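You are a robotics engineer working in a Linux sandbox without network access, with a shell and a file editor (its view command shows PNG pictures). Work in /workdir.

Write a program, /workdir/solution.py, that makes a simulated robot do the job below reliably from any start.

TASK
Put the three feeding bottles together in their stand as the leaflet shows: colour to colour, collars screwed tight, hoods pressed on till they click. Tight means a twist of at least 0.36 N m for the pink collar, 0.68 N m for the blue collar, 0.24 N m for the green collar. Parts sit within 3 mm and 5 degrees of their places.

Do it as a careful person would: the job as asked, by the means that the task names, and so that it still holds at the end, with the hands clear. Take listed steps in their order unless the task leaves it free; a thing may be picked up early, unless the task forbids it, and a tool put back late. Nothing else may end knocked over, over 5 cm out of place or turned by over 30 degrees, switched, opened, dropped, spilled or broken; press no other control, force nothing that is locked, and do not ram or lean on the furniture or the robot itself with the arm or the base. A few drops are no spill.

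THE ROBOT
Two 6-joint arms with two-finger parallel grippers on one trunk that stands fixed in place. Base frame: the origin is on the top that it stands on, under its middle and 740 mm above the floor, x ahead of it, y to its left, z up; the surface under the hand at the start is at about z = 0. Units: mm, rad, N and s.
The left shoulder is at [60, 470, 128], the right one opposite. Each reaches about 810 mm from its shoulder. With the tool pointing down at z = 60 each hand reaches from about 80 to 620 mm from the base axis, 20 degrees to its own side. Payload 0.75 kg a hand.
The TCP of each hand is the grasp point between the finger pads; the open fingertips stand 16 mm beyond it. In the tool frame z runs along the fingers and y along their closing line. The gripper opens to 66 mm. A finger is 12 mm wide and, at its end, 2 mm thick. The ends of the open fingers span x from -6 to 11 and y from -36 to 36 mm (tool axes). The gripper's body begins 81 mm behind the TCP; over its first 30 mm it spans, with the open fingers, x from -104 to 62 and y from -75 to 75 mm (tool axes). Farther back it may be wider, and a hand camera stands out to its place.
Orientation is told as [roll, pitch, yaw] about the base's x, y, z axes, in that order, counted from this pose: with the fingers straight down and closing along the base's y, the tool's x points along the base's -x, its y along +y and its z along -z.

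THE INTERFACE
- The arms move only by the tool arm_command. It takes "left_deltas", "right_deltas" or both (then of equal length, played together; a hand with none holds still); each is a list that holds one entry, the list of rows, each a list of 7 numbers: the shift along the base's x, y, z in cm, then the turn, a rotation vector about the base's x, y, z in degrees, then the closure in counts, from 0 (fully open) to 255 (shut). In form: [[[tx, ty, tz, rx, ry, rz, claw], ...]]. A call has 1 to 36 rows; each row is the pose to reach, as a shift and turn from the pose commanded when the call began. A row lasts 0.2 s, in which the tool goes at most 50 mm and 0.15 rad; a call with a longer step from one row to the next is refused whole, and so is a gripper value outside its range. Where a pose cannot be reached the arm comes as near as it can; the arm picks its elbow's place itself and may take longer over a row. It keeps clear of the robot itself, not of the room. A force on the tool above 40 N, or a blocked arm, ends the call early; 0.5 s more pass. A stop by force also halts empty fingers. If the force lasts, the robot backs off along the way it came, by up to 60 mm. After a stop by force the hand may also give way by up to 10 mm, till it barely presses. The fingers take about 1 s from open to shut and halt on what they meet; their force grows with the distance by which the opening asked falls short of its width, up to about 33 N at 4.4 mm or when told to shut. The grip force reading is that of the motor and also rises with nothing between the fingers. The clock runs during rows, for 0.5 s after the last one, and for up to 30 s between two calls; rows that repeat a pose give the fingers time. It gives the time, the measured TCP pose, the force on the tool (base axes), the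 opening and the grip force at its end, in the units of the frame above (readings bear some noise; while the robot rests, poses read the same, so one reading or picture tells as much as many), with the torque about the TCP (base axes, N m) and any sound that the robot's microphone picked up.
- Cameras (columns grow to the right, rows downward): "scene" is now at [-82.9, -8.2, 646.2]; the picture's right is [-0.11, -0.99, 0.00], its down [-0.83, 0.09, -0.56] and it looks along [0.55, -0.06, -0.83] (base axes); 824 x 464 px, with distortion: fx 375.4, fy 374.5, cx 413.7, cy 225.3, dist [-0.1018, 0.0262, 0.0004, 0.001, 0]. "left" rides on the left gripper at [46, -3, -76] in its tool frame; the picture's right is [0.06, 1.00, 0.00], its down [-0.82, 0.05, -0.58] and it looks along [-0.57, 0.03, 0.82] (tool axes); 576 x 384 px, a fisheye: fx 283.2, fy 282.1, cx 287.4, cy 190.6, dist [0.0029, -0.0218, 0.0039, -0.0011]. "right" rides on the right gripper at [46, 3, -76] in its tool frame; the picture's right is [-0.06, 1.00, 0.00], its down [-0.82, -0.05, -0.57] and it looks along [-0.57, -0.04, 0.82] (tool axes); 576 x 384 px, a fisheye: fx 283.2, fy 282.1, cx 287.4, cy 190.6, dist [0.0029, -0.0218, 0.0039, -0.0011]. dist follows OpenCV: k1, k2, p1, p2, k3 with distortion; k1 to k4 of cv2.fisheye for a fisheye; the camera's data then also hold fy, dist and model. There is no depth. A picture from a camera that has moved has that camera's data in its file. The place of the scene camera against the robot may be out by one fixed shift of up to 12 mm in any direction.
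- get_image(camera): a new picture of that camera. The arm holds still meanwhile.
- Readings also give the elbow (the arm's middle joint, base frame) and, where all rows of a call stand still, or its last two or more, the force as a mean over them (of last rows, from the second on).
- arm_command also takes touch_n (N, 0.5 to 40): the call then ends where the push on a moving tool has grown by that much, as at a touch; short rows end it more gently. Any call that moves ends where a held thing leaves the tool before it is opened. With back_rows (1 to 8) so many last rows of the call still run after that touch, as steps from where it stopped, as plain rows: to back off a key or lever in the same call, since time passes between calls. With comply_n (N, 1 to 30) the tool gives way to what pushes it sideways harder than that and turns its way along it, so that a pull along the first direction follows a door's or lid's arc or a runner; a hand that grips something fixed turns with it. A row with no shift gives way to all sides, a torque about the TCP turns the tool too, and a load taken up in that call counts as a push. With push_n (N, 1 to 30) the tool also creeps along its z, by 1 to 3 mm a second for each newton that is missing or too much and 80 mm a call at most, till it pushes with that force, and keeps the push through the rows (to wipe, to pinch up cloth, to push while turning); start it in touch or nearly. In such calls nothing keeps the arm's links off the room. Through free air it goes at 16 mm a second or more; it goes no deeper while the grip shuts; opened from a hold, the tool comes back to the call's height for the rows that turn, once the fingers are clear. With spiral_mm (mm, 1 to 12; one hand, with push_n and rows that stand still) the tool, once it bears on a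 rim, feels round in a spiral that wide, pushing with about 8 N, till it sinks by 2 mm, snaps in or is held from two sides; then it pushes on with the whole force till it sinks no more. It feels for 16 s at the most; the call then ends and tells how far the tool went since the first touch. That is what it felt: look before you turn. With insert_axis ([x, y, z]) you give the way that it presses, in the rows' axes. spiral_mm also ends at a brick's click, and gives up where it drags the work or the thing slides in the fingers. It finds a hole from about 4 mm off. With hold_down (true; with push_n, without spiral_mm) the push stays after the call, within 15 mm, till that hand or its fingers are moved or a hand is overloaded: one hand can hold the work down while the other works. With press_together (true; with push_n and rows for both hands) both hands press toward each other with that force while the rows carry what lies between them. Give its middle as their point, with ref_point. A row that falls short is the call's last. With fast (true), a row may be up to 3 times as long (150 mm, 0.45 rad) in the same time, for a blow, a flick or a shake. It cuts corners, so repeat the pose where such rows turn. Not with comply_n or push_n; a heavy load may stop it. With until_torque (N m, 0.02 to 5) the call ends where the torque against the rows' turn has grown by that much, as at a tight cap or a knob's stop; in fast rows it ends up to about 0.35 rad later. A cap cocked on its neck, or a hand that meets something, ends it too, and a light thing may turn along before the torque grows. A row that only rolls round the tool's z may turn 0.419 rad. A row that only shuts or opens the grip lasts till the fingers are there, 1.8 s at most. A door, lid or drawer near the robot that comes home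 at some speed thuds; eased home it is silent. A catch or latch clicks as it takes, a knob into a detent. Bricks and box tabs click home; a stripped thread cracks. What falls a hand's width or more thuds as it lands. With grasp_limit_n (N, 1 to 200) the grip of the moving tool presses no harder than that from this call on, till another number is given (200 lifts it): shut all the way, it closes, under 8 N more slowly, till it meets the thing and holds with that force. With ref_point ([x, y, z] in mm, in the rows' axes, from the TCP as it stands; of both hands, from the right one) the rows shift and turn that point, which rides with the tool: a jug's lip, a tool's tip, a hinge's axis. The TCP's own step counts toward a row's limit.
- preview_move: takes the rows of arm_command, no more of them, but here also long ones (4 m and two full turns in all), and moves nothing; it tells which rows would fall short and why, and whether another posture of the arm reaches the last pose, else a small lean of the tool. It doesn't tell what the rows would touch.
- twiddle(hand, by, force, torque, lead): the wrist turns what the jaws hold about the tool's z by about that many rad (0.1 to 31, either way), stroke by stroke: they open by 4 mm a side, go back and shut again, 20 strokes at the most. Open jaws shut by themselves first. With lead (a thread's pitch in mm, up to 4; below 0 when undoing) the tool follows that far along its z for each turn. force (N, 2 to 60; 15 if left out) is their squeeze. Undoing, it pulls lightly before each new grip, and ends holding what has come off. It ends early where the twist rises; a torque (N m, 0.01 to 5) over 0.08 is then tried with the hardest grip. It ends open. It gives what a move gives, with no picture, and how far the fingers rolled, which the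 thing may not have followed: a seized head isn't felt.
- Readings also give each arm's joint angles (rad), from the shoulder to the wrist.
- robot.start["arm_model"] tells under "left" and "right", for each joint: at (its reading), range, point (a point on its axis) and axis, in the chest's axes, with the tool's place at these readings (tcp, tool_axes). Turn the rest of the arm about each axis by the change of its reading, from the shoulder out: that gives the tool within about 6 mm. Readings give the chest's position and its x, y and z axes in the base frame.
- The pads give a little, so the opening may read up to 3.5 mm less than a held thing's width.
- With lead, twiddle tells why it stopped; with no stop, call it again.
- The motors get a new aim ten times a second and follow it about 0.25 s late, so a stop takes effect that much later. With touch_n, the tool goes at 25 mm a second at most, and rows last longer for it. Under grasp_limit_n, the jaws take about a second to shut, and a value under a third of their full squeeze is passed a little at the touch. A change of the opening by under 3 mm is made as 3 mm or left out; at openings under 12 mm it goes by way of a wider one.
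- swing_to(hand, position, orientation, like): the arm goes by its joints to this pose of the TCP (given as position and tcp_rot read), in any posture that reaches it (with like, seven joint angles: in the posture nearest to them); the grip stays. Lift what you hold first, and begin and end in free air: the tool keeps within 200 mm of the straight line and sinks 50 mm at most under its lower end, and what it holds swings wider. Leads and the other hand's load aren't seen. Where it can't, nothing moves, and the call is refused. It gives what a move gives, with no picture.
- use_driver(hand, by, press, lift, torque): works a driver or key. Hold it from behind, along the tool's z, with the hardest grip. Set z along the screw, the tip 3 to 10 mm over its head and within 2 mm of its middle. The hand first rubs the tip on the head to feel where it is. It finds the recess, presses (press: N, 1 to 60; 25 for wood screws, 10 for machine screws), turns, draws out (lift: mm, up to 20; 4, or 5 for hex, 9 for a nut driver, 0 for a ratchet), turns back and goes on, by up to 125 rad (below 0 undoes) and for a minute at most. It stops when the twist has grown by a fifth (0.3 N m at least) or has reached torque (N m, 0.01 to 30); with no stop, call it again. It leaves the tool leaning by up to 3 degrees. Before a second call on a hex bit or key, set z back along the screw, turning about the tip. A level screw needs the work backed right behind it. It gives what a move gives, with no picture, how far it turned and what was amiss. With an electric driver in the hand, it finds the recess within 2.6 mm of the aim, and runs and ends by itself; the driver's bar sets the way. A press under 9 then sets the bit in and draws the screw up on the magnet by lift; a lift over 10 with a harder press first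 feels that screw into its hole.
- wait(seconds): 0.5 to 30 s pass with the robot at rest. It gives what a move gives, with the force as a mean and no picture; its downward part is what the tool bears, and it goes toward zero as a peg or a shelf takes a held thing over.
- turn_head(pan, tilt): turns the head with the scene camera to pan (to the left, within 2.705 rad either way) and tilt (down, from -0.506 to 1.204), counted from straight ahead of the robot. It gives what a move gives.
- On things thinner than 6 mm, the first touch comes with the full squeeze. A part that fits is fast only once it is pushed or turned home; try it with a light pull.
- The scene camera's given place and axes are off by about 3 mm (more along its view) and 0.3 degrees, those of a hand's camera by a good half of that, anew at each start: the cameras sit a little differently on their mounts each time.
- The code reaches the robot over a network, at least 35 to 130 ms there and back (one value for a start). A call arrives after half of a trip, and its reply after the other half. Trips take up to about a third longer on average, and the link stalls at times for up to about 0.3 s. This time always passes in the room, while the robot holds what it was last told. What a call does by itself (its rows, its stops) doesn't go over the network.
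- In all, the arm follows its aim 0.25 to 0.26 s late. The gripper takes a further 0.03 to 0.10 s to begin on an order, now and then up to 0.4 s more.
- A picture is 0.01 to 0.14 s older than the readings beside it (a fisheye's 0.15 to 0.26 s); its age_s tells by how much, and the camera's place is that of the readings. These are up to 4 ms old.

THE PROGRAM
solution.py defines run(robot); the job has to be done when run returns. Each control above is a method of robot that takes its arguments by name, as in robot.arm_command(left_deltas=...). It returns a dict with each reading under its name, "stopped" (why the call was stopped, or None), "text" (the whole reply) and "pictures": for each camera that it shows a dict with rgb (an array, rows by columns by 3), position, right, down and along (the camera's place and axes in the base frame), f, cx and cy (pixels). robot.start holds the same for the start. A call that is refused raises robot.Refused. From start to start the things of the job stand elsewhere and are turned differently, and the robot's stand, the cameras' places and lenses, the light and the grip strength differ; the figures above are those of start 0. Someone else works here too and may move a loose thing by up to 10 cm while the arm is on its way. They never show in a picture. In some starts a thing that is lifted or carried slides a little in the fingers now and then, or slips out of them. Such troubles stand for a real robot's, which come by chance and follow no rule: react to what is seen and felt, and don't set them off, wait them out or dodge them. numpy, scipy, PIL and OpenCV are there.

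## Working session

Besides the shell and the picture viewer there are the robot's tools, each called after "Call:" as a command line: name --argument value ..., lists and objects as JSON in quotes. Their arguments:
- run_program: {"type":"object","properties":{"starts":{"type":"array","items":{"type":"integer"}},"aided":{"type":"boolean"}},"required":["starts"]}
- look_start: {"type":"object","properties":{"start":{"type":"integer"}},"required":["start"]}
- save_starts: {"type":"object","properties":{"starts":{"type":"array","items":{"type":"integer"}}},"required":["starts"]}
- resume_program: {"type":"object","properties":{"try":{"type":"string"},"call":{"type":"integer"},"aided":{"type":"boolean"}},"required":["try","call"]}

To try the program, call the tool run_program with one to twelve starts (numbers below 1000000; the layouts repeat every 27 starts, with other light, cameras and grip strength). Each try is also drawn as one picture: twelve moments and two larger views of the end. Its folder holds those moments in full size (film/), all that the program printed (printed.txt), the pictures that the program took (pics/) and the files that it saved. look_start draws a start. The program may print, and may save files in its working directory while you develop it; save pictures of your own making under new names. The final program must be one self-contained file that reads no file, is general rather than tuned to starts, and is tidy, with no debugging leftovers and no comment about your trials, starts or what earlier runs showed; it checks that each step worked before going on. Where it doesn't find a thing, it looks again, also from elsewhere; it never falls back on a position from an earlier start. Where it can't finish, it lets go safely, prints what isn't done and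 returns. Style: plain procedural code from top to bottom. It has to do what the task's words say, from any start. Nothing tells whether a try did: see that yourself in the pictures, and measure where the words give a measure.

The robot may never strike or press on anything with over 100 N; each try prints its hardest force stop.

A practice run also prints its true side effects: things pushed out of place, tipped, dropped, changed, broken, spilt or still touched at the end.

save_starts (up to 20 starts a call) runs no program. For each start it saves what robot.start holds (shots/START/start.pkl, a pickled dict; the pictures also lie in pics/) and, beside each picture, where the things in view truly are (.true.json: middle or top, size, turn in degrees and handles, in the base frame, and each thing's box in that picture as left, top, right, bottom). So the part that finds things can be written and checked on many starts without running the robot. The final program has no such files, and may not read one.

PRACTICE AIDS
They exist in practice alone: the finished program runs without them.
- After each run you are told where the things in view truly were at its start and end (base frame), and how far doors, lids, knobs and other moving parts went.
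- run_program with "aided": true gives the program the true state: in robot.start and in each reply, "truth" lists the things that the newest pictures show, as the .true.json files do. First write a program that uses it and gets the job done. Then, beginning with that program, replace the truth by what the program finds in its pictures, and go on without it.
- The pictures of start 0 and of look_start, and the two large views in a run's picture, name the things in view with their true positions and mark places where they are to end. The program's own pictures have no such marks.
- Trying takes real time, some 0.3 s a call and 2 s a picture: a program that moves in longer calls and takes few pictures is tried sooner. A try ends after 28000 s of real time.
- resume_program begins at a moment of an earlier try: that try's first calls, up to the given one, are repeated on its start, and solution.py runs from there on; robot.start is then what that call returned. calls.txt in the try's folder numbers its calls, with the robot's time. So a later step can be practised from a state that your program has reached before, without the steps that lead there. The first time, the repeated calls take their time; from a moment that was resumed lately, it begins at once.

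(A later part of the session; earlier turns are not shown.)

```bash
cd /workdir; cat src/p6*
```

```text
# ---------------------------------------------------------------- keeping track

SURVEY = [(290, 470, 235, 0, -5), (400, 430, 225, 45, 0), (480, 340, 215, -5, 10), (400, 330, 200, 20, 28),
          (320, 290, 235, -35, -5), (520, 290, 215, -110, 8), (470, 215, 235, -140, -6), (420, 190, 215, -55, 0),
          (370, 220, 200, -80, 30)]     # x, y, z, heading and tilt for the left hand; mirrored for the right
PARKED = (310, 440, 235, -65, 3)
WIDTH = {"ring": 4.5, "bottle": 52, "teat": 23, "collar": 54.3, "hood": 53}     # as read when gripped


class Setback(Exception):
    """A step didn't work; the job goes on from what is seen then."""


def mirrored(hand, pose):
    x, y, z, heading, tilt = pose
    side = 1 if hand == "left" else -1
    return np.array([x, side * y, z], float), tool_axes(side * heading, tilt)


def survey(robot):
    """Looks at the table from many sides, to find all things and the errors of arms and cameras."""
    READING.update(robot.start)
    for hand in HANDS:
        (tcp, axes), (place, view_axes) = read_pose(hand), told_pose(robot.start["pictures"][hand])
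        MOUNT[hand] = (place - tcp) @ axes, axes.T @ view_axes
    wake(robot)
    READING.update(robot.turn_head(pan=0.0, tilt=0.9))
    views = []
    for step, poses in enumerate(zip((0, 4, 8, 7, 6, 5, 3, 2, 1), range(9))):
        goals = {hand: inverse(ARM[hand], *mirrored(hand, SURVEY[i])) for hand, i in zip(HANDS, poses)}
        drive(robot, {hand: with_lead(hand, paced(hand, [joints_now(hand), goals[hand]])) for hand in HANDS}, rest=2)
        views += [take_view(robot, camera) for camera in ("scene",) * (step < 2) + HANDS]
    calibrate(views)


def forget(*things):
    THINGS[:] = without(THINGS, things)


def hold(hand, things):
    """Notes how things sit in a hand."""
    tcp, axes = pose_now(hand)
    HELD[hand] = [(t, (t["foot"] - tcp) @ axes, t["axis"] @ axes) for t in things]


def track_held(hand):
    tcp, axes = pose_now(hand)
    for thing, foot, axis in HELD[hand]:
        thing.update(foot=tcp + axes @ foot, axis=axes @ axis)
        if thing["kind"] == "teat":
            thing["squash"] = LEVEL - np.clip(1 - opening_now(hand) / 29, 0, 0.3) * np.outer(axes[:, 1], axes[:, 1])


def best_fit(things, views, spread, axes, guesses):
    """Fits a body from the first guess (a shift and a turn) on, till one fits well; gives the support."""
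    start, best = [dict(t) for t in things], (-1, None)
    pivot = np.mean([t["foot"] + t["axis"] * GRIP_HEIGHT[t["kind"]] for t in things], 0)
    for shift, swing in guesses:
        for thing, was in zip(things, start):
            thing.update(was)
        move_things(things, np.array(shift, float), turn(np.radians(swing)), pivot)
        adjust([(things, spread, axes)], views, (5, 3, 2))
        score = support(things, views)[0]
        if score > best[0] + 0.08:
            best = score, [dict(t) for t in things]
        if score > 0.62:
            break
    for thing, fitted in zip(things, best[1] if best[0] > 0.3 else start):
        thing.update(fitted)
    return best[0]


STAY = [((0, 0, 0), (0, 0, 0))]


def follow_stand(views, scene):
    """Fits the stand, with what is in it, to new pictures, and seeks it if it has been moved."""
    group = without([t for t in THINGS if t["kind"] == "ring" or t["ring"]], carried())
    if len(group) < 3 or support(group, views)[1] < 0.5:
        return
    spread = [2, 2, 0.2, 0.05, 0.05, 1]
    if best_fit(group, views, spread, LEVEL, STAY) > 0.45:
        return
    guesses, pivot = [], np.mean([t["foot"] for t in group], 0)
    for yaw in range(-40, 41, 5):
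        moved = [dict(t) for t in group]
        move_things(moved, np.zeros(3), about(2, np.radians(yaw)), pivot)
        before, THINGS[:] = list(THINGS), without(THINGS, group) + moved
        merit = slide_to_colours(scene, moved, 120)
        THINGS[:] = before
        guesses.append((merit, (np.mean([t["foot"] for t in moved], 0) - pivot, (0, 0, yaw))))
    guesses = STAY + [guess for _, guess in sorted(guesses, key=lambda g: -g[0])[:3]]
    if best_fit(group, views, [6, 6, 0.2, 0.05, 0.05, 4], LEVEL, guesses) < 0.3:
        if len(group) == 3:
            forget(*group)
        raise Setback("the stand isn't where it was")


def look(robot, hand):
    """Takes pictures with a hand, the head and the other hand, and follows up whatever has been moved."""
    track_held(hand)
    views = [take_view(robot, camera) for camera in (hand, "scene", OTHER[hand])]
    follow_stand(views, views[1])
    for part in loose_parts():
        score, seen = support([part], views[1:2])
        if seen > 0.25 and score > 0.55:
            part["shown"] = True
        elif seen > 0.3 and score < 0.22 and part.get("shown") and support([part], views)[0] < 0.4:
            forget(part)
            search(views, fallen=True)
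    return views


# ---------------------------------------------------------------- handling things

SQUEEZE = {"ring": 200, "bottle": 200, "teat": 12, "collar": 200, "hood": 15}
CATCH = {"bottle": 22, "teat": 6, "collar": 10.5, "hood": 6}    # how far over its seat a part can hang up


def unless_stopped(reason):
    if reason:
        raise Setback(reason)


def travel(robot, hand, tcp, axes):
    """Moves a hand to a pose by a free way."""
    goal = inverse(ARM[hand], tcp, axes)
    other = arm_balls(OTHER[hand], joints_now(OTHER[hand]), 60)
    corners = route(hand, goal) if ball_gaps(*arm_balls(hand, goal, 66), *other) > 3 else None
    if corners is None:
        raise Setback(f"no free way for the {hand} arm")
    TRIM[hand], CLAW[hand] = np.zeros(6), CLAW[hand] if HELD[hand] else 0
    unless_stopped(drive(robot, {hand: with_lead(hand, paced(hand, corners))}, rest=2))


def park(robot, hand):
    tcp, axes = mirrored(hand, PARKED)
    if np.linalg.norm(pose_now(hand)[0] - tcp) > 20:
        travel(robot, hand, tcp, axes)


def come_near(robot, hand, tcp, axes):
    """Brings a hand to where its approach to a pose begins, and looks from there."""
    travel(robot, hand, tcp - APPROACH * axes[:, 2], axes)
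    return look(robot, hand)


def reach_in(robot, hand, tcp, axes, opening):
    CLAW[hand] = claw_for(opening)
    unless_stopped(glide(robot, hand, tcp, axes))
    settle(robot, hand, GRIP_POINT, tcp + axes @ GRIP_POINT, within=1.6, tries=2)


def close_on(robot, hand, kind, squeeze):
    set_grip(robot, hand, 255, squeeze)
    if abs(opening_now(hand) - WIDTH[kind]) > (4 if kind == "teat" else 3):
        set_grip(robot, hand, 255, squeeze)
    if abs(opening_now(hand) - WIDTH[kind]) > (6 if kind == "teat" else 3.5):
        raise Setback(f"the {hand} hand didn't get hold of the {kind}")


def let_go(robot, hand, opening=66):
    """Opens a hand and draws it back along its fingers."""
    track_held(hand)
    for thing, _, _ in HELD[hand]:
        thing.pop("squash", None)
    HELD[hand] = []
    set_grip(robot, hand, claw_for(opening))
    tcp, axes = pose_now(hand)
    glide(robot, hand, tcp - APPROACH * axes[:, 2] + 2 * UP, axes, rest=1)


def check_hold(hand, view):
    """Measures how the carried part sits in the fingers; it may have slid or slipped out."""
    part, axes = HELD[hand][0][0], pose_now(hand)[1]
    if opening_now(hand) < 0.4 * WIDTH[part["kind"]]:
        raise Setback(f"the {name_of(part)} has slipped out")
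    guesses = STAY + [(-drop * UP, swing * axes[:, 1]) for drop, swing in
                      ((6, 0), (0, 12), (0, -12), (12, 0), (6, 14), (6, -14), (0, 26), (0, -26), (20, 0))]
    if best_fit([part], [view], [2.5, 0.7, 2.5, 0.7, 2.5, 0.7], axes, guesses) < 0.3:
        raise Setback(f"can't see how the {name_of(part)} sits in the hand")
    hold(hand, [part])


def refit(part, views):
    """Measures a loose part from close by."""
    if any(part is t for t in THINGS):
        was = dict(part)
        spread = np.minimum(rest_body(part)[1], [4, 4, 1.5, 3, 3, 3])
        score = best_fit([part], views, spread, LEVEL, STAY)
        if min(score, support([part], views[:1])[0]) > 0.42 and not was.get("unsure"):
            return
        forget(part)
        search(views, fallen=True)
        for found in loose_parts():
            if np.linalg.norm(middle_of(found) - views[0]["place"]) < 230:
                found["unsure"] = False
    raise Setback(f"the {name_of(part)} isn't as expected")


def pick_up(robot, hand, part, axes):
    """Takes a loose part with these tool axes and lifts it."""
    kind, axis = part["kind"], part["axis"]
    planned = grip_tcp(part, axes)
    refit(part, come_near(robot, hand, planned, axes))
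    axes = turn(np.cross(axis, part["axis"])) @ axes
    tcp = grip_tcp(part, axes)
    if np.linalg.norm(tcp - planned) > 8 or not rate_at(hand, part, tcp[None], axes[None], THINGS, -1).any():
        raise Setback(f"the {name_of(part)} needs another grip")
    reach_in(robot, hand, tcp, axes, OPENING[kind])
    part["from"] = {key: part[key] for key in ("kind", "colour", "foot", "axis", "ring")}
    close_on(robot, hand, kind, SQUEEZE[kind])
    tcp, axes = pose_now(hand)
    part["foot"] = part["foot"] + axes[:, 1] * ((tcp - grip_tcp(part, axes)) @ axes[:, 1])
    hold(hand, [part])
    unless_stopped(glide(robot, hand, tcp + LIFT[kind] * UP, axes, rest=1))
    track_held(hand)
    check_hold(hand, take_view(robot, hand))


def lower(robot, hand, goal, height, push):
    """Lowers the carried part, as it hangs, to a height over its goal; gives the height that it comes to."""
    part, foot, _ = HELD[hand][0]
    axes = pose_now(hand)[1]
    unless_stopped(glide(robot, hand, goal["foot"] + height * UP - axes @ foot, axes, step=8, push=push))
    track_held(hand)
    return part["foot"][2] - goal["foot"][2]


def wiggle(robot, hand, goal, radius):
    """Circles with a part that hangs on a rim, pressing lightly; gives the height that it comes to."""
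    part, foot, _ = HELD[hand][0]
    axes = pose_now(hand)[1]
    angles = np.arange(1, 12) * np.pi / 4
    circle = np.column_stack([np.cos(angles), np.sin(angles), 0 * angles]) * np.r_[0.6, [1] * 8, 0.6, 0][:, None]
    centre = np.append(goal["foot"][:2], max(part["foot"][2] - 3, goal["foot"][2]))
    path = inverse(ARM[hand], centre + radius * circle - axes @ foot, axes)
    unless_stopped(drive(robot, {hand: with_lead(hand, path, -3 * UP)}))
    track_held(hand)
    return part["foot"][2] - goal["foot"][2]


def insert(robot, hand, goal, aside):
    """One try at sliding the carried part into its seat, beginning a little aside; whether it went in."""
    part, foot, axis = HELD[hand][0]
    catch, axes = CATCH[part["kind"]], pose_now(hand)[1]
    axes = frame_of(axes @ axis).T @ axes
    aim = dict(goal, foot=goal["foot"] + aside)
    entry = aim["foot"] + (catch + 5) * UP
    unless_stopped(glide(robot, hand, entry - axes @ foot, axes, step=12))
    settle(robot, hand, foot, entry, within=1.0, tries=2)
    height = lower(robot, hand, aim, max(catch - 7, -1), 2)
    for radius in (2, 3.5):
        if height > catch - 3.2:
            height = wiggle(robot, hand, goal, radius)
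    if 2.5 < height <= catch - 3.2:
        height = lower(robot, hand, goal, -1, 4)
    return height < 3.2


def check_seated(part, goal, views):
    """Makes sure from pictures that a part which has been let go sits straight in its seat."""
    part.update(goal)
    tipped = [(0.6 * CATCH[part["kind"]] * UP, (12 * np.cos(a), 12 * np.sin(a), 0)) for a in np.arange(6) * np.pi / 3]
    score = best_fit([part], views, [2, 2, 2, 3, 3, 0.1], LEVEL, STAY + [(CATCH[part["kind"]] * UP, (0, 0, 0))] + tipped)
    off = part["foot"] + part["axis"] * GRIP_HEIGHT[part["kind"]] - goal["foot"] - GRIP_HEIGHT[part["kind"]] * UP
    if score > 0.35 and lean_of(part["axis"]) < 6 and abs(off[2]) < 3.5 and np.linalg.norm(off) < 6:
        part.update(goal)
        return
    part.update(ring=None, shown=False)
    if score <= 0.35:
        forget(part)
    raise Setback(f"the {name_of(part)} doesn't sit right")


def hover_over(robot, hand, goal):
    """Carries the part to above its goal, also if the stand is moved meanwhile; gives the goal as it then is."""
    for _ in range(4):
        pose = placing_pose(hand, goal)
        if pose is None:
            break
        travel(robot, hand, pose[0] + LIFT[goal["kind"]] * UP, pose[1])
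        check_hold(hand, look(robot, hand)[0])
        part = HELD[hand][0][0]
        if goal["ring"]:
            goal = seat_of(goal["kind"], ring_of(goal["ring"]))
        if np.linalg.norm((part["foot"] - goal["foot"])[:2]) < 10 and part["axis"] @ goal["axis"] > 0.99:
            return goal
    raise Setback(f"can't bring the {goal['kind']} to its place")


def put_down(robot, hand, goal):
    """Sets the carried part down at a place on the table or into its seat."""
    part = HELD[hand][0][0]
    goal = hover_over(robot, hand, goal)
    if not goal["ring"]:
        lower(robot, hand, goal, 0, 2)
        let_go(robot, hand, OPENING[part["kind"]])
        part.update(goal, shown=False)
        return refit(part, look(robot, hand))
    for aside in ((0, 0, 0), (0, 0, 0), (2.5, 0, 0), (-1.3, 2.2, 0), (-1.3, -2.2, 0), None):
        if aside is None:
            raise Setback(f"the {name_of(part)} doesn't go into its seat")
        if insert(robot, hand, goal, np.array(aside)):
            break
        tcp, axes = pose_now(hand)
        unless_stopped(glide(robot, hand, tcp + 25 * UP, axes, rest=1))
        check_hold(hand, look(robot, hand)[0])
        goal = seat_of(goal["kind"], ring_of(goal["ring"]))
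    let_go(robot, hand, OPENING[part["kind"]])
    part.update(goal)
    views = look(robot, hand)
    check_seated(part, seat_of(goal["kind"], ring_of(goal["ring"])), views)


def transfer(robot, part, goal):
    merit, hand, axes = best_link(part, goal, THINGS)
    park(robot, OTHER[hand])
    pick_up(robot, hand, part, axes)
    put_down(robot, hand, goal)


def carry_stand(robot, goal):
    """Takes the empty stand by the wall of its middle ring and sets it down elsewhere."""
    merit, hand, start, end = stand_link(goal)
    if not merit:
        raise Setback("no grip on the stand")
    stand = rings()
    before = stand[1]["foot"]
    park(robot, OTHER[hand])
    come_near(robot, hand, *start)
    shift = stand[1]["foot"] - before
    if np.linalg.norm(shift) > 6:
        raise Setback("the stand has been moved")
    reach_in(robot, hand, start[0] + shift, start[1], OPENING["ring"])
    close_on(robot, hand, "ring", SQUEEZE["ring"])
    hold(hand, stand)
    unless_stopped(glide(robot, hand, start[0] + LIFT["ring"] * UP, start[1]))
    travel(robot, hand, end[0] + LIFT["ring"] * UP, end[1])
    look(robot, hand)
    if any(off_stand(hull_points(part), goal).min() < 52 for part in loose_parts()):
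        travel(robot, hand, start[0] + LIFT["ring"] * UP, start[1])
        end = start
    unless_stopped(glide(robot, hand, *end, step=12, push=1))
    let_go(robot, hand, OPENING["ring"])
    for ring in stand:
        ring.update(foot=np.append(ring["foot"][:2], PLATE_TOP), axis=UP)
    views = look(robot, hand)
    adjust([rest_body(ring) for ring in stand], views, (3, 2))


# ---------------------------------------------------------------- screwing and pressing

TIGHT = {"pink": 0.36, "blue": 0.68, "green": 0.24}     # N m
SCREW_PUSH = 20     # N; without it the thread jams before the collar is down


def heading_now(hand, near):
    across = pose_now(hand)[1][:, 1]
    return near + (np.degrees(np.arctan2(-across[0], across[1])) - near + 180) % 360 - 180


def twist_on(hand, ring):
    """The torque about a bottle's axis with which a hand is pushed anticlockwise."""
    lever = (pose_now(hand)[0] - ring["foot"]) / 1000
    return READING[hand + "_ft_torque"][2] + np.cross(lever, READING[hand + "_force"])[2]


def around_collar(plan, collar, headings, pushes):
    """Commands that take the turning hand through some headings about a collar, pressing down on it."""
    axes = tool_axes(np.array(headings, float), plan["tilt"])
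    joints = inverse(ARM[plan["turner"]], grip_tcp(collar, axes), axes)
    return {plan["turner"]: with_lead(plan["turner"], joints, -np.outer(pushes + np.zeros(len(joints)), UP))}


def screw_stroke(robot, plan, collar):
    """Turns the gripped collar clockwise through one stroke, or till it is tight; gives the heading reached."""
    hand, need = plan["turner"], TIGHT[collar["colour"]]
    heading, last = plan["first"], plan["first"] - plan["stroke"]
    unless_stopped(drive(robot, around_collar(plan, collar, [heading] * 2, np.array([0.5, 1]) * SCREW_PUSH), rest=0))
    while heading > last - 8 * bool(collar["wary"]) + 0.1:
        if collar["wary"]:
            heading -= 2.5
            unless_stopped(drive(robot, around_collar(plan, collar, [heading], SCREW_PUSH)))
        else:
            headings = np.linspace(heading, last, int((heading - last) / 4.5) + 2)[1:]
            heading = last
            if drive(robot, around_collar(plan, collar, headings, SCREW_PUSH), rest=0, until_torque=0.2):
                heading, collar["wary"] = heading_now(hand, last), 6
                continue
        own = twist_on(hand, collar)
        twist = (own - twist_on(OTHER[hand], collar)) / 2
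        collar["twist"] = max(twist, collar.get("twist", 0))
        if twist >= need + 0.15 and own >= need + 0.18:
            collar["tight"] = True
            break
        collar["wary"] = 4 if twist > 0.25 else max(collar["wary"] - 1, 0)
    return heading


def screw_collar(robot, ring, plan):
    """Holds a bottle with one hand and screws its collar tight with the other."""
    turner, holder = plan["turner"], OTHER[plan["turner"]]
    collar, before = stack_of(ring["colour"])[2], ring["foot"]
    hold_offset = plan["hold_height"] * UP - plan["hold_axes"] @ GRIP_POINT
    axes = tool_axes(plan["first"], plan["tilt"])
    park(robot, turner)
    come_near(robot, holder, ring["foot"] + hold_offset, plan["hold_axes"])
    if np.linalg.norm(ring["foot"] - before) > 6:
        raise Setback("the stand has been moved")
    reach_in(robot, holder, ring["foot"] + hold_offset, plan["hold_axes"], 66)
    close_on(robot, holder, "bottle", 200)
    come_near(robot, turner, grip_tcp(collar, axes), axes)
    reach_in(robot, turner, grip_tcp(collar, axes), axes, 66)
    collar.setdefault("turned", 0)
    collar["wary"] = 0
    while not collar.get("tight"):
        if collar["turned"] > 2.5 * THREAD_TURN:
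            collar["turned"] = 0
            raise Setback(f"the {name_of(collar)} doesn't get tight")
        close_on(robot, turner, "collar", 200)
        heading = screw_stroke(robot, plan, collar)
        collar["turned"] += plan["first"] - heading_now(turner, heading)
        sunk = THREAD_DEPTH * min(collar["turned"] / THREAD_TURN, 1)
        collar["foot"] = np.append(collar["foot"][:2], ring["foot"][2] + SEAT["collar"] - sunk)
        heading -= 2 * bool(collar["wary"])
        back = np.linspace(heading, plan["first"], int((plan["first"] - heading) / 7) + 2)[1:]
        headings = [heading] * 5 + ([] if collar.get("tight") else list(back))
        pushes, claws = np.zeros(len(headings)), np.zeros(len(headings))
        pushes[0], claws[:2] = SCREW_PUSH / 2, 255
        unless_stopped(drive(robot, around_collar(plan, collar, headings, pushes), rest=0, claws=claws))
    let_go(robot, turner)
    let_go(robot, holder)
    park(robot, turner)
    look(robot, holder)


def heard_click():
    return any(word in sound for sound in SOUNDS for word in ("snap", "click"))


def press_hood(robot, hood):
    """Grips a hood that has been laid on and presses it down, harder and harder, till it clicks."""
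    tilts, headings = combinations(TILTS, HEADINGS)
    choices = []
    for hand in HANDS:
        aslant = np.abs(np.sin(np.radians(headings - bearing(hand, hood["foot"]))))
        merit = grip_table(hand, hood, THINGS).ravel() * np.exp(-np.abs(tilts) * (1 + 2 * aslant) / 70)
        choices.append((merit.max(), hand, GRIPS[merit.argmax()]))
    merit, hand, axes = max(choices, key=lambda c: c[0])
    if not merit:
        raise Setback(f"no grip on the {name_of(hood)}")
    before = hood["foot"]
    park(robot, OTHER[hand])
    come_near(robot, hand, grip_tcp(hood, axes), axes)
    if np.linalg.norm(hood["foot"] - before) > 6:
        raise Setback("the stand has been moved")
    reach_in(robot, hand, grip_tcp(hood, axes), axes, 66)
    close_on(robot, hand, "hood", 24 + 5 * hood.get("presses", 0))
    hood["presses"] = hood.get("presses", 0) + 1
    SOUNDS.clear()
    joints = joints_now(hand)[None]
    for push in (10, 17, 23, 28, 33, 38, 44):
        if drive(robot, {hand: with_lead(hand, joints, -push * UP)}) or heard_click():
            break
    hood["clicked"] = heard_click()
    drive(robot, {hand: with_lead(hand, joints.repeat(2, 0), np.outer([-8, 0], UP))}, rest=0)
    let_go(robot, hand)
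    look(robot, hand)
    if not hood["clicked"]:
        raise Setback(f"the {name_of(hood)} hasn't clicked")
```

```bash
cd /workdir; cat src/p7*; cat tracer.py; cat build.sh
```

```text
# ---------------------------------------------------------------- the job

NOT_FOUND = []      # what was still missing after the last look around


def look_around(robot):
    """Looks for what is missing, with the head and then from place after place with the hands."""
    for hand in HANDS:
        park(robot, hand)
    views = [take_view(robot, camera) for camera in ("scene",) + HANDS]
    search(views, fallen=True)
    for i, hand in product((4, 7, 2, 5, 1, 0, 3, 6), HANDS):
        pose = mirrored(hand, SURVEY[i])
        if missing() and travel_gaps(hand, inverse(ARM[hand], *pose)) > 15:
            travel(robot, hand, *pose)
            views = views[:1] + views[-2:] + [take_view(robot, hand)]
            search(views[::-1], fallen=True)
    NOT_FOUND[:] = missing()


def recover(robot):
    """Frees the hands after a setback: what is still held is set down, and the arms go back."""
    for hand in sorted(HANDS, key=lambda h: -pose_now(h)[0][2]):
        held = [thing for thing, _, _ in HELD[hand]]
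        if held and opening_now(hand) < 0.4 * WIDTH[held[0]["kind"]]:
            HELD[hand] = []
            forget(*held)
            READING.update(robot.wait(seconds=2))
        elif held:
            try:
                track_held(hand)
                part = held[0]
                places = [part["from"]] + free_places(part, rings(), [UP], [hand]) if len(held) == 1 else []
                place = next((p for p in places if placing_pose(hand, p) and is_vacant(p)), None)
                if place:
                    put_down(robot, hand, place)
            except Setback as setback:
                print("Setback:", setback)
        if HELD[hand]:
            tcp, axes = pose_now(hand)
            track_held(hand)
            drop = min(t["foot"][2] + lowest_point(t["kind"], t["axis"]) for t in held) - MAT_TOP
            drive(robot, {hand: with_lead(hand, paced(hand, line_to(hand, tcp - drop * UP, axes), 8))}, touch_n=5)
            forget(*held)
        if CLAW[hand] > 0 or travel_gaps(hand, joints_now(hand)) < 5:
            let_go(robot, hand, min(opening_now(hand) + 20, 66))


def persist(robot, step, *arguments):
    """Carries out a step, trying again after setbacks."""
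    for _ in range(7):
        try:
            if missing() != NOT_FOUND:
                look_around(robot)
            if len(rings()) == 3:
                step(robot, *arguments)
            return
        except (Setback, robot.Refused) as setback:
            print("Setback:", setback)
            recover(robot)


def move_aside(robot, part, stand):
    """Moves a part, or else a neighbour that hems it in, to a place where it can wait; whether it could."""
    nearest = sorted(loose_parts(), key=lambda t: np.linalg.norm(middle_of(t) - middle_of(part)))
    neighbours = [t for t in nearest[1:3] if np.linalg.norm(middle_of(t) - middle_of(part)) < 140]
    for thing, lying in [(part, False)] + [(t, False) for t in neighbours] + [(part, True)]:
        place = waiting_place(thing, stand, lying) if thing.get("moves", 0) < 3 else None
        if place:
            thing["moves"] = thing.get("moves", 0) + 1
            transfer(robot, thing, place)
            return True
    return False


def set_up_stand(robot):
    """Puts the empty stand where both hands can work on all three bottles, and clears its surroundings."""
    if any(thing["ring"] for thing in THINGS):
        return
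    goal = None if fit_for_work(rings(), 0.6) else best_stand_place()
    if goal:
        for part in loose_parts():
            if in_the_way(part, goal):
                move_aside(robot, part, goal)
        if any(off_stand(hull_points(part), goal).min() < 55 for part in loose_parts()):
            raise Setback("the stand's new place isn't clear")
        carry_stand(robot, goal)
        if not fit_for_work(rings(), 0.6):
            raise Setback("the stand doesn't stand well")
    for part in loose_parts():
        if in_the_way(part, rings()):
            move_aside(robot, part, rings())


def seat_part(robot, kind, colour):
    """Puts the part of a kind into its seat over the ring of a colour, if it is that part's turn there."""
    stack = stack_of(colour)
    if len(stack) != PARTS.index(kind) or (kind == "hood" and not stack[2].get("tight")):
        return
    for _ in range(4):
        goal = seat_of(kind, ring_of(colour))
        parts = [t for t in loose_parts() if (t["kind"], t["colour"]) == (kind, goal["colour"])]
        if not parts:
            return
        merits = [best_link(part, goal, THINGS)[0] for part in parts]
        part = parts[np.argmax(merits)]
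        if max(merits) > 0:
            SOUNDS.clear()
            transfer(robot, part, goal)
            part["clicked"] = kind == "hood" and heard_click()
            return
        if not move_aside(robot, part, rings()):
            return


def tighten(robot, colour):
    """Screws a collar tight, after moving aside any part that would be in the hands' way."""
    stack, ring = stack_of(colour), ring_of(colour)
    if len(stack) != 3 or stack[2].get("tight"):
        return
    plan, unhindered = screw_plan(ring, THINGS), screw_plan(ring, without(THINGS, loose_parts()))
    if unhindered and (not plan or plan["hold_merit"] < 0.5 * unhindered["hold_merit"]):
        wrist = ring["foot"] - 120 * unhindered["hold_axes"][:, 2]
        if move_aside(robot, min(loose_parts(), key=lambda t: np.linalg.norm(middle_of(t) - wrist)), rings()):
            plan = screw_plan(ring, THINGS)
    if not plan:
        raise Setback(f"no room to screw the {colour} collar")
    screw_collar(robot, ring, plan)


def click_hood(robot, colour):
    stack = stack_of(colour)
    if len(stack) == 4 and not stack[3].get("clicked") and stack[3].get("presses", 0) < 3:
        press_hood(robot, stack[3])


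def left_to_do():
    undone = []
    for colour in COLOURS:
        stack = stack_of(colour)
        undone += [f"the {kind} of the {colour} bottle isn't in place" for kind in PARTS[len(stack):]]
        undone += [f"the {name_of(t)} isn't {state}" for t in stack
                   for kind, state in (("collar", "tight"), ("hood", "clicked")) if t["kind"] == kind and not t.get(state)]
    return undone


def run(robot):
    survey(robot)
    persist(robot, set_up_stand)
    for _ in range(2):
        for kind, _, colour in product(PARTS[:3], range(2), COLOURS):
            persist(robot, seat_part, kind, colour)
        for colour in COLOURS:
            persist(robot, tighten, colour)
        for _, colour in product(range(2), COLOURS):
            persist(robot, seat_part, "hood", colour)
            persist(robot, click_hood, colour)
        if left_to_do() and missing():
            NOT_FOUND.clear()
    for hand in HANDS:
        persist(robot, park, hand)
    for undone in left_to_do():
        print("Not done:", undone)
"""Development only: logs calls and steps of the program, with comparison to the truth when aided."""
import sys,os,pickle,time,traceback,numpy as np
np.set_printoptions(precision=1,suppress=True,linewidth=200,floatmode='fixed')
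STATE='THINGS ROOM ERRORS GAINS MOUNT COMMAND CLAW SLIDING TRIM HELD READING NOT_FOUND CHANCE'.split()
class Rec:
    def __init__(s,robot,n=0):
        s.r=robot; s.start=robot.start; s.Refused=robot.Refused; s.n=n; s.f=open('log.pkl','wb'); s.truth={}; s.clock=0
        pickle.dump(('start',{},robot.start,n),s.f)
    def __getattr__(s,name):
        def f(**k):
            s.n+=1
            try: r=getattr(s.r,name)(**k)
            except s.Refused as e:
                pickle.dump((name,k,{'refused':str(e)},s.n),s.f); raise
            q=dict(r,text=r.get('text','') if r.get('stopped') or r.get('heard') else '',pictures={c:{a:b for a,b in p.items() if a!='rgb'} for c,p in r.get('pictures',{}).items()})
            pickle.dump((name,k,q,s.n),s.f); s.f.flush()
            s.clock=r.get('clock',s.clock)
            if name=='get_image':
                for t in r.get('truth') or []:
                    if 'size' in t: s.truth.setdefault(t['name'],[]); s.truth[t['name']]=[(n,u) for n,u in s.truth[t['name']] if n>s.n-3]+[(s.n,t)]
            if r.get('stopped') or r.get('heard'): print('      ! %d %s | %s'%(s.n,r.get('stopped'),r.get('heard')))
            return r
        return f
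def install(G):
    R={'depth':0}
    def true_of(t,fresh=4):
        r=R['r']
        if t['kind']=='ring':
            c=r.truth.get('bottle stand')
            if not c: return ''
            u=c[-1][1]; d=np.array([np.cos(np.radians(u['yaw'])),np.sin(np.radians(u['yaw'])),0]); k=['pink','blue','green'].index(t['colour'])-1
            return ' err %s'%(t['foot']-(np.array(u['centre'])+85*k*d-[0,0,6]))
        c=[u for n,u in r.truth.get(G['name_of'](t).replace('bottle','feeding bottle'),[]) if n>r.n-fresh]
        if not c: return ''
        m=G['middle_of'](t); u=min(c,key=lambda u:np.linalg.norm(m-u['centre']))
        return ' err %s true z %.0f tilt %s yaw %.0f'%(m-u['centre'],u['centre'][2],u['tilt'],u['yaw'])
    def show(a):
        if isinstance(a,dict) and 'kind' in a: return '<%s %s %.0f°%s>'%(G['name_of'](a),a['foot'],G['lean_of'](a['axis']),' in '+a['ring'] if a['ring'] else '')
        if isinstance(a,dict) and 'turner' in a: return 'plan(%s tilt %d first %.0f stroke %d hold h%d tilt %.0f merit %.0f)'%(a['turner'],a['tilt'],a['first'],a['stroke'],a['hold_height'],G['lean_of'](-a['hold_axes'][:,2]),a['hold_merit'])
        if isinstance(a,np.ndarray) and a.shape==(3,3): return 'axes(tilt %.0f head %.0f)'%(G['lean_of'](-a[:,2]),np.degrees(np.arctan2(-a[0,1],a[1,1])))
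        if isinstance(a,(list,tuple)) and a and isinstance(a[0],dict): return '[views]' if 'rgb' in a[0] else ' '.join(map(show,a))
        if isinstance(a,dict): return '{}'
        if isinstance(a,(float,np.floating)): return '%.2f'%a
        if callable(a) and not isinstance(a,Rec): return a.__name__
        return '' if isinstance(a,Rec) else str(a)
    def say(*a): print('%4d %5.0f'%(R['r'].n,R['r'].clock),' '*R['depth'],*a,flush=True)
    def wrap(name,before=True,after=None):
        f=G.get(name)
        if f is None: return
        def g(*a,**k):
            if before: say(name,*[show(x) for x in a])
            R['depth']+=1; t=time.process_time()
            try: r=f(*a,**k)
            except Exception as e:
                if after and not before: say(name,'X',after(None,*a))
                raise
            finally: R['depth']-=1
            if after:
                s=after(r,*a)
                if s: say(name,'->',s,'(cpu %.0f)'%(time.process_time()-t) if time.process_time()-t>4 else '')
            return r
        g.__name__=name; G[name]=g
    RD=G['READING']
    F=lambda h:'F %s w %.1f'%(np.array(RD[h+'_force']),RD[h+'_width'])
    def all_things(r,*a): return 'missing %s\n'%G['missing']()+'\n'.join('            '+show(t)+true_of(t,99) for t in G['THINGS'])
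    for n in 'transfer carry_stand screw_collar press_hood recover move_aside pick_up put_down'.split(): wrap(n)
    wrap('calibrate',False,all_things); wrap('look_around',True,all_things)
    wrap('best_stand_place',False,lambda r:show(r) if r else 'none')
    wrap('search',False,lambda r,*a:'missing %s'%G['missing']())
    wrap('refit',False,lambda r,p,v:show(p)+true_of(p)+' sup %.2f'%G['support']([p],v[:1])[0])
    wrap('check_hold',False,lambda r,h,v:(lambda p,f,a:'%s in tool %s %s sup %.2f w %.1f'%(show(p)+true_of(p),f,a*57.3,G['support']([p],[v])[0],RD[h+'_width']))(*G['HELD'][h][0]) if G['HELD'][h] else '')
    wrap('settle',False,lambda r,rb,h,*a:'%s %s'%(r,F(h)))
    wrap('lower',False,lambda r,rb,h,g,ht,p:'%s (aim %.0f) off %s %s'%(show(r),ht,(G['HELD'][h][0][0]['foot']-g['foot'])[:2],F(h)))
    wrap('wiggle',False,lambda r,rb,h,g,*a:'%s off %s %s'%(show(r),(G['HELD'][h][0][0]['foot']-g['foot'])[:2],F(h)))
    wrap('insert',False,lambda r,*a:str(r))
    wrap('close_on',False,lambda r,rb,h,k,s:'%s %s %s'%(h,k,F(h)) if k!='collar' or abs(RD[h+'_width']-54.3)>1 else '')
    wrap('check_seated',False,lambda r,p,g,v:show(p)+true_of(p)+' sup %.2f'%G['support']([p],v)[0])
    wrap('follow_stand',False,lambda r,v,s:(lambda x:' '.join(true_of(t) for t in G['rings']()[::2]) if x else '')(R['r'].truth and len(G['rings']())==3 and not any(t['kind']=='ring' for t in G['carried']())))
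    def stroke(r,rb,plan,c):
        h=plan['turner']; o=G['OTHER'][h]
        return 'turned %.0f head %.0f/%s own %.2f hold %.2f wary %s z %.1f %s hold %s'%(c['turned'],G['heading_now'](h,plan['first']),show(r),G['twist_on'](h,c),G['twist_on'](o,c),c.get('wary'),(G['pose_now'](h)[0]+G['pose_now'](h)[1]@G['GRIP_POINT'])[2],F(h),F(o))
    wrap('screw_stroke',False,stroke)
    persist=G['persist']
    def checkpointed(robot,step,*a):
        if R.get('saved')!=R['r'].n:
            R['saved']=R['r'].n; RD.pop('pictures',None); pickle.dump({k:G[k] for k in STATE},open('ck%04d.pkl'%R['r'].n,'wb'))
        return persist(robot,step,*a)
    G['persist']=checkpointed
    run=G['run']
    def traced(robot):
        out=sys.stdout; sys.stdout=open('out.txt','w'); n=0
        if os.path.exists('/workdir/resume.txt'):
            path=open('/workdir/resume.txt').read().strip(); n=int(path[-8:-4])
            for k,v in pickle.load(open(path,'rb')).items():
                if k=='ERRORS': G['correct_cameras'](v,[])
                elif isinstance(v,list): G[k][:]=v
                elif isinstance(v,dict): G[k].update(v)
                else: G[k]=v
            G['survey']=lambda robot:None
        R['r']=r=Rec(robot,n)
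        try: run(r)
        except Exception: traceback.print_exc(file=sys.stdout); print('CRASH',traceback.format_exc().split('\n')[-2],file=out)
        say('END',G['left_to_do']())
        sys.stdout.close(); sys.stdout=out
        print('setbacks',open('out.txt').read().count('Setback:'),'undone',len(G['left_to_do']()))
    G['run']=traced
#!/bin/sh
# sh build.sh [dev]
cd /workdir; cat src/p[1-7]*.py > solution.py
[ "$1" = dev ] && printf '\n\nimport sys\nsys.path.insert(0, "/workdir")\nimport tracer\ntracer.install(globals())\n' >> solution.py
python3 -m py_compile solution.py && wc -l solution.py
```

```bash
cd /workdir; cat t24.py; ls runs/020_start3 | head -30; sed -n 338,352p runs/020_start3/calls.txt | cut -c1-300; python3 t24.py runs/020_start3 336 352 2>&1 | tail -40
```

```text
from replay import *; from lib import *
from scipy.spatial.transform import Rotation as Ro
np.set_printoptions(precision=2,suppress=True,linewidth=200)
m=fresh('2')
def walk(d):
    L=load(d); C={}; t=0
    for n,(name,k,r,_) in enumerate(L):
        if 'refused' in r: yield n,None,k,r,None,None; continue
        if 'left_position' in r: m.READING.update(r)
        if name=='swing_to': C[k['hand']]=(np.array(k['position']),m.FINGERS_DOWN)
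        if name=='arm_command':
            for h in m.HANDS:
                if h+'_deltas' in k:
                    a=np.array(k[h+'_deltas'][0]); P=[(C[h][0]+10*x[:3],Ro.from_rotvec(x[3:6],degrees=True).as_matrix()@C[h][1]) for x in a]; C[h]=P[-1]
                    yield n,h,k,r,P,r['clock']-t
                    if r['stopped']: C[h]=m.read_pose(h)
        t=r.get('clock',t)
if __name__=='__main__':
  d=sys.argv[1]; lo,hi=map(int,sys.argv[2:4])
  for n,h,k,r,P,dt in walk(d):
    if lo<=n<=hi:
        if h is None: print(n,r); continue
        p,R=m.read_pose(h); Q=np.array([m.inverse(m.AS_READ[h],*x) for x in P]); q=np.delete(r[h+'_joint angles'],2)
        print(n,h[0],len(P),'%.1fs'%dt,'pos-cmd',(p-P[-1][0]).round(),'q',q,'q-qc',q-Q[-1],'F',np.round(r[h+'_force']),[x for x in r if not x.startswith(('left','right','chest','head')) and x not in('stopped','text','clock','truth','pictures')] or '')
calls.txt
cases.pkl
ck0032.pkl
ck0050.pkl
ck0073.pkl
ck0095.pkl
ck0117.pkl
ck0137.pkl
ck0169.pkl
ck0192.pkl
ck0215.pkl
ck0238.pkl
ck0260.pkl
ck0331.pkl
ck0443.pkl
ck0520.pkl
ck0560.pkl
ck0577.pkl
ck0782.pkl
ck0786.pkl
film
film.png
log.pkl
out.txt
pics
printed.txt
solution.py
338 530.1 s arm_command
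339 531.5 s arm_command
340 535.0 s arm_command
341 535.2 s get_image
342 535.3 s get_image
343 535.5 s get_image
344 537.0 s arm_command
345 538.0 s arm_command
346 539.1 s arm_command
347 540.9 s arm_command
348 542.0 s arm_command
349 543.2 s arm_command
350 544.1 s arm_command
351 545.3 s arm_command
352 547.6 s arm_command
336 l 7 2.9s pos-cmd [-1.00 -4.00 11.00] q [ 0.81  0.80  1.38  2.23  0.74 -2.43] q-qc [ 0.01 -0.01 -0.01  0.00 -0.00  0.01] F [-3.00  5.00  2.00] 
337 l 2 1.0s pos-cmd [ -5.00 -10.00  14.00] q [ 0.80  0.80  1.41  2.23  0.76 -2.44] q-qc [ 0.02 -0.01 -0.02  0.01 -0.01  0.00] F [ 1.00 -1.00  2.00] 
338 l 2 1.1s pos-cmd [ -7.00 -10.00  13.00] q [ 0.80  0.80  1.41  2.19  0.73 -2.43] q-qc [ 0.02 -0.01 -0.02 -0.00 -0.00  0.01] F [ 1.00 -2.00  1.00] 
339 l 2 1.4s pos-cmd [ -6.00 -10.00  13.00] q [ 0.80  0.80  1.41  2.19  0.73 -2.43] q-qc [ 0.02 -0.01 -0.02 -0.00 -0.00  0.01] F [-0.00  0.00  1.00] 
340 r 14 3.5s pos-cmd [ 4.00 -2.00  6.00] q [ 0.70  0.76  0.35  0.17  1.91 -0.99] q-qc [-0.02  0.11 -0.23  0.03  0.15  0.02] F [-5.00 -4.00 -3.00] 
344 r 8 2.0s pos-cmd [  5.00 -12.00  69.00] q [ 0.70  0.79  0.29  0.18  1.94 -0.99] q-qc [-0.04  0.20 -0.60  0.05  0.44  0.05] F [2.00 0.00 0.00] 
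345 r 2 1.0s pos-cmd [  7.00 -12.00  60.00] q [ 0.71  0.73  0.47  0.19  1.85 -1.00] q-qc [-0.04  0.14 -0.46  0.05  0.37  0.04] F [9.00 7.00 3.00] 
346 r 2 1.1s pos-cmd [  7.00 -12.00  60.00] q [ 0.72  0.70  0.55  0.18  1.78 -1.01] q-qc [-0.04  0.11 -0.40  0.05  0.34  0.04] F [9.00 8.00 4.00] 
347 r 2 1.8s pos-cmd [  6.00 -14.00  64.00] q [ 0.72  0.70  0.55  0.18  1.79 -1.01] q-qc [-0.04  0.10 -0.40  0.05  0.36  0.03] F [-0.00 -1.00 -1.00] 
348 r 2 1.1s pos-cmd [  5.00 -13.00  64.00] q [ 0.72  0.70  0.55  0.18  1.79 -1.01] q-qc [-0.04  0.10 -0.40  0.05  0.36  0.03] F [-1.00 -1.00 -1.00] 
349 r 2 1.2s pos-cmd [  5.00 -13.00  64.00] q [ 0.72  0.70  0.55  0.18  1.79 -1.01] q-qc [-0.04  0.10 -0.40  0.05  0.36  0.03] F [-2.00 -3.00 -2.00] 
350 r 9 0.9s pos-cmd [ 11.00  18.00 -44.00] q [ 0.72  0.78  0.33  0.19  1.92 -0.98] q-qc [ 0.01  0.04  0.08 -0.02 -0.09 -0.02] F [-4.00 -5.00 -2.00] 
351 l 2 1.2s pos-cmd [-5.00 -9.00 13.00] q [ 0.80  0.80  1.41  2.20  0.73 -2.43] q-qc [ 0.02 -0.01 -0.02  0.00 -0.00  0.01] F [ 0.00 -2.00  1.00] 
352 l 8 2.3s pos-cmd [ -5.00 -10.00   4.00] q [ 0.71  0.61  1.71  2.17  0.84 -2.51] q-qc [ 0.02  0.00 -0.02  0.01 -0.01  0.02] F [ 4.00 -3.00 -3.00] 
```

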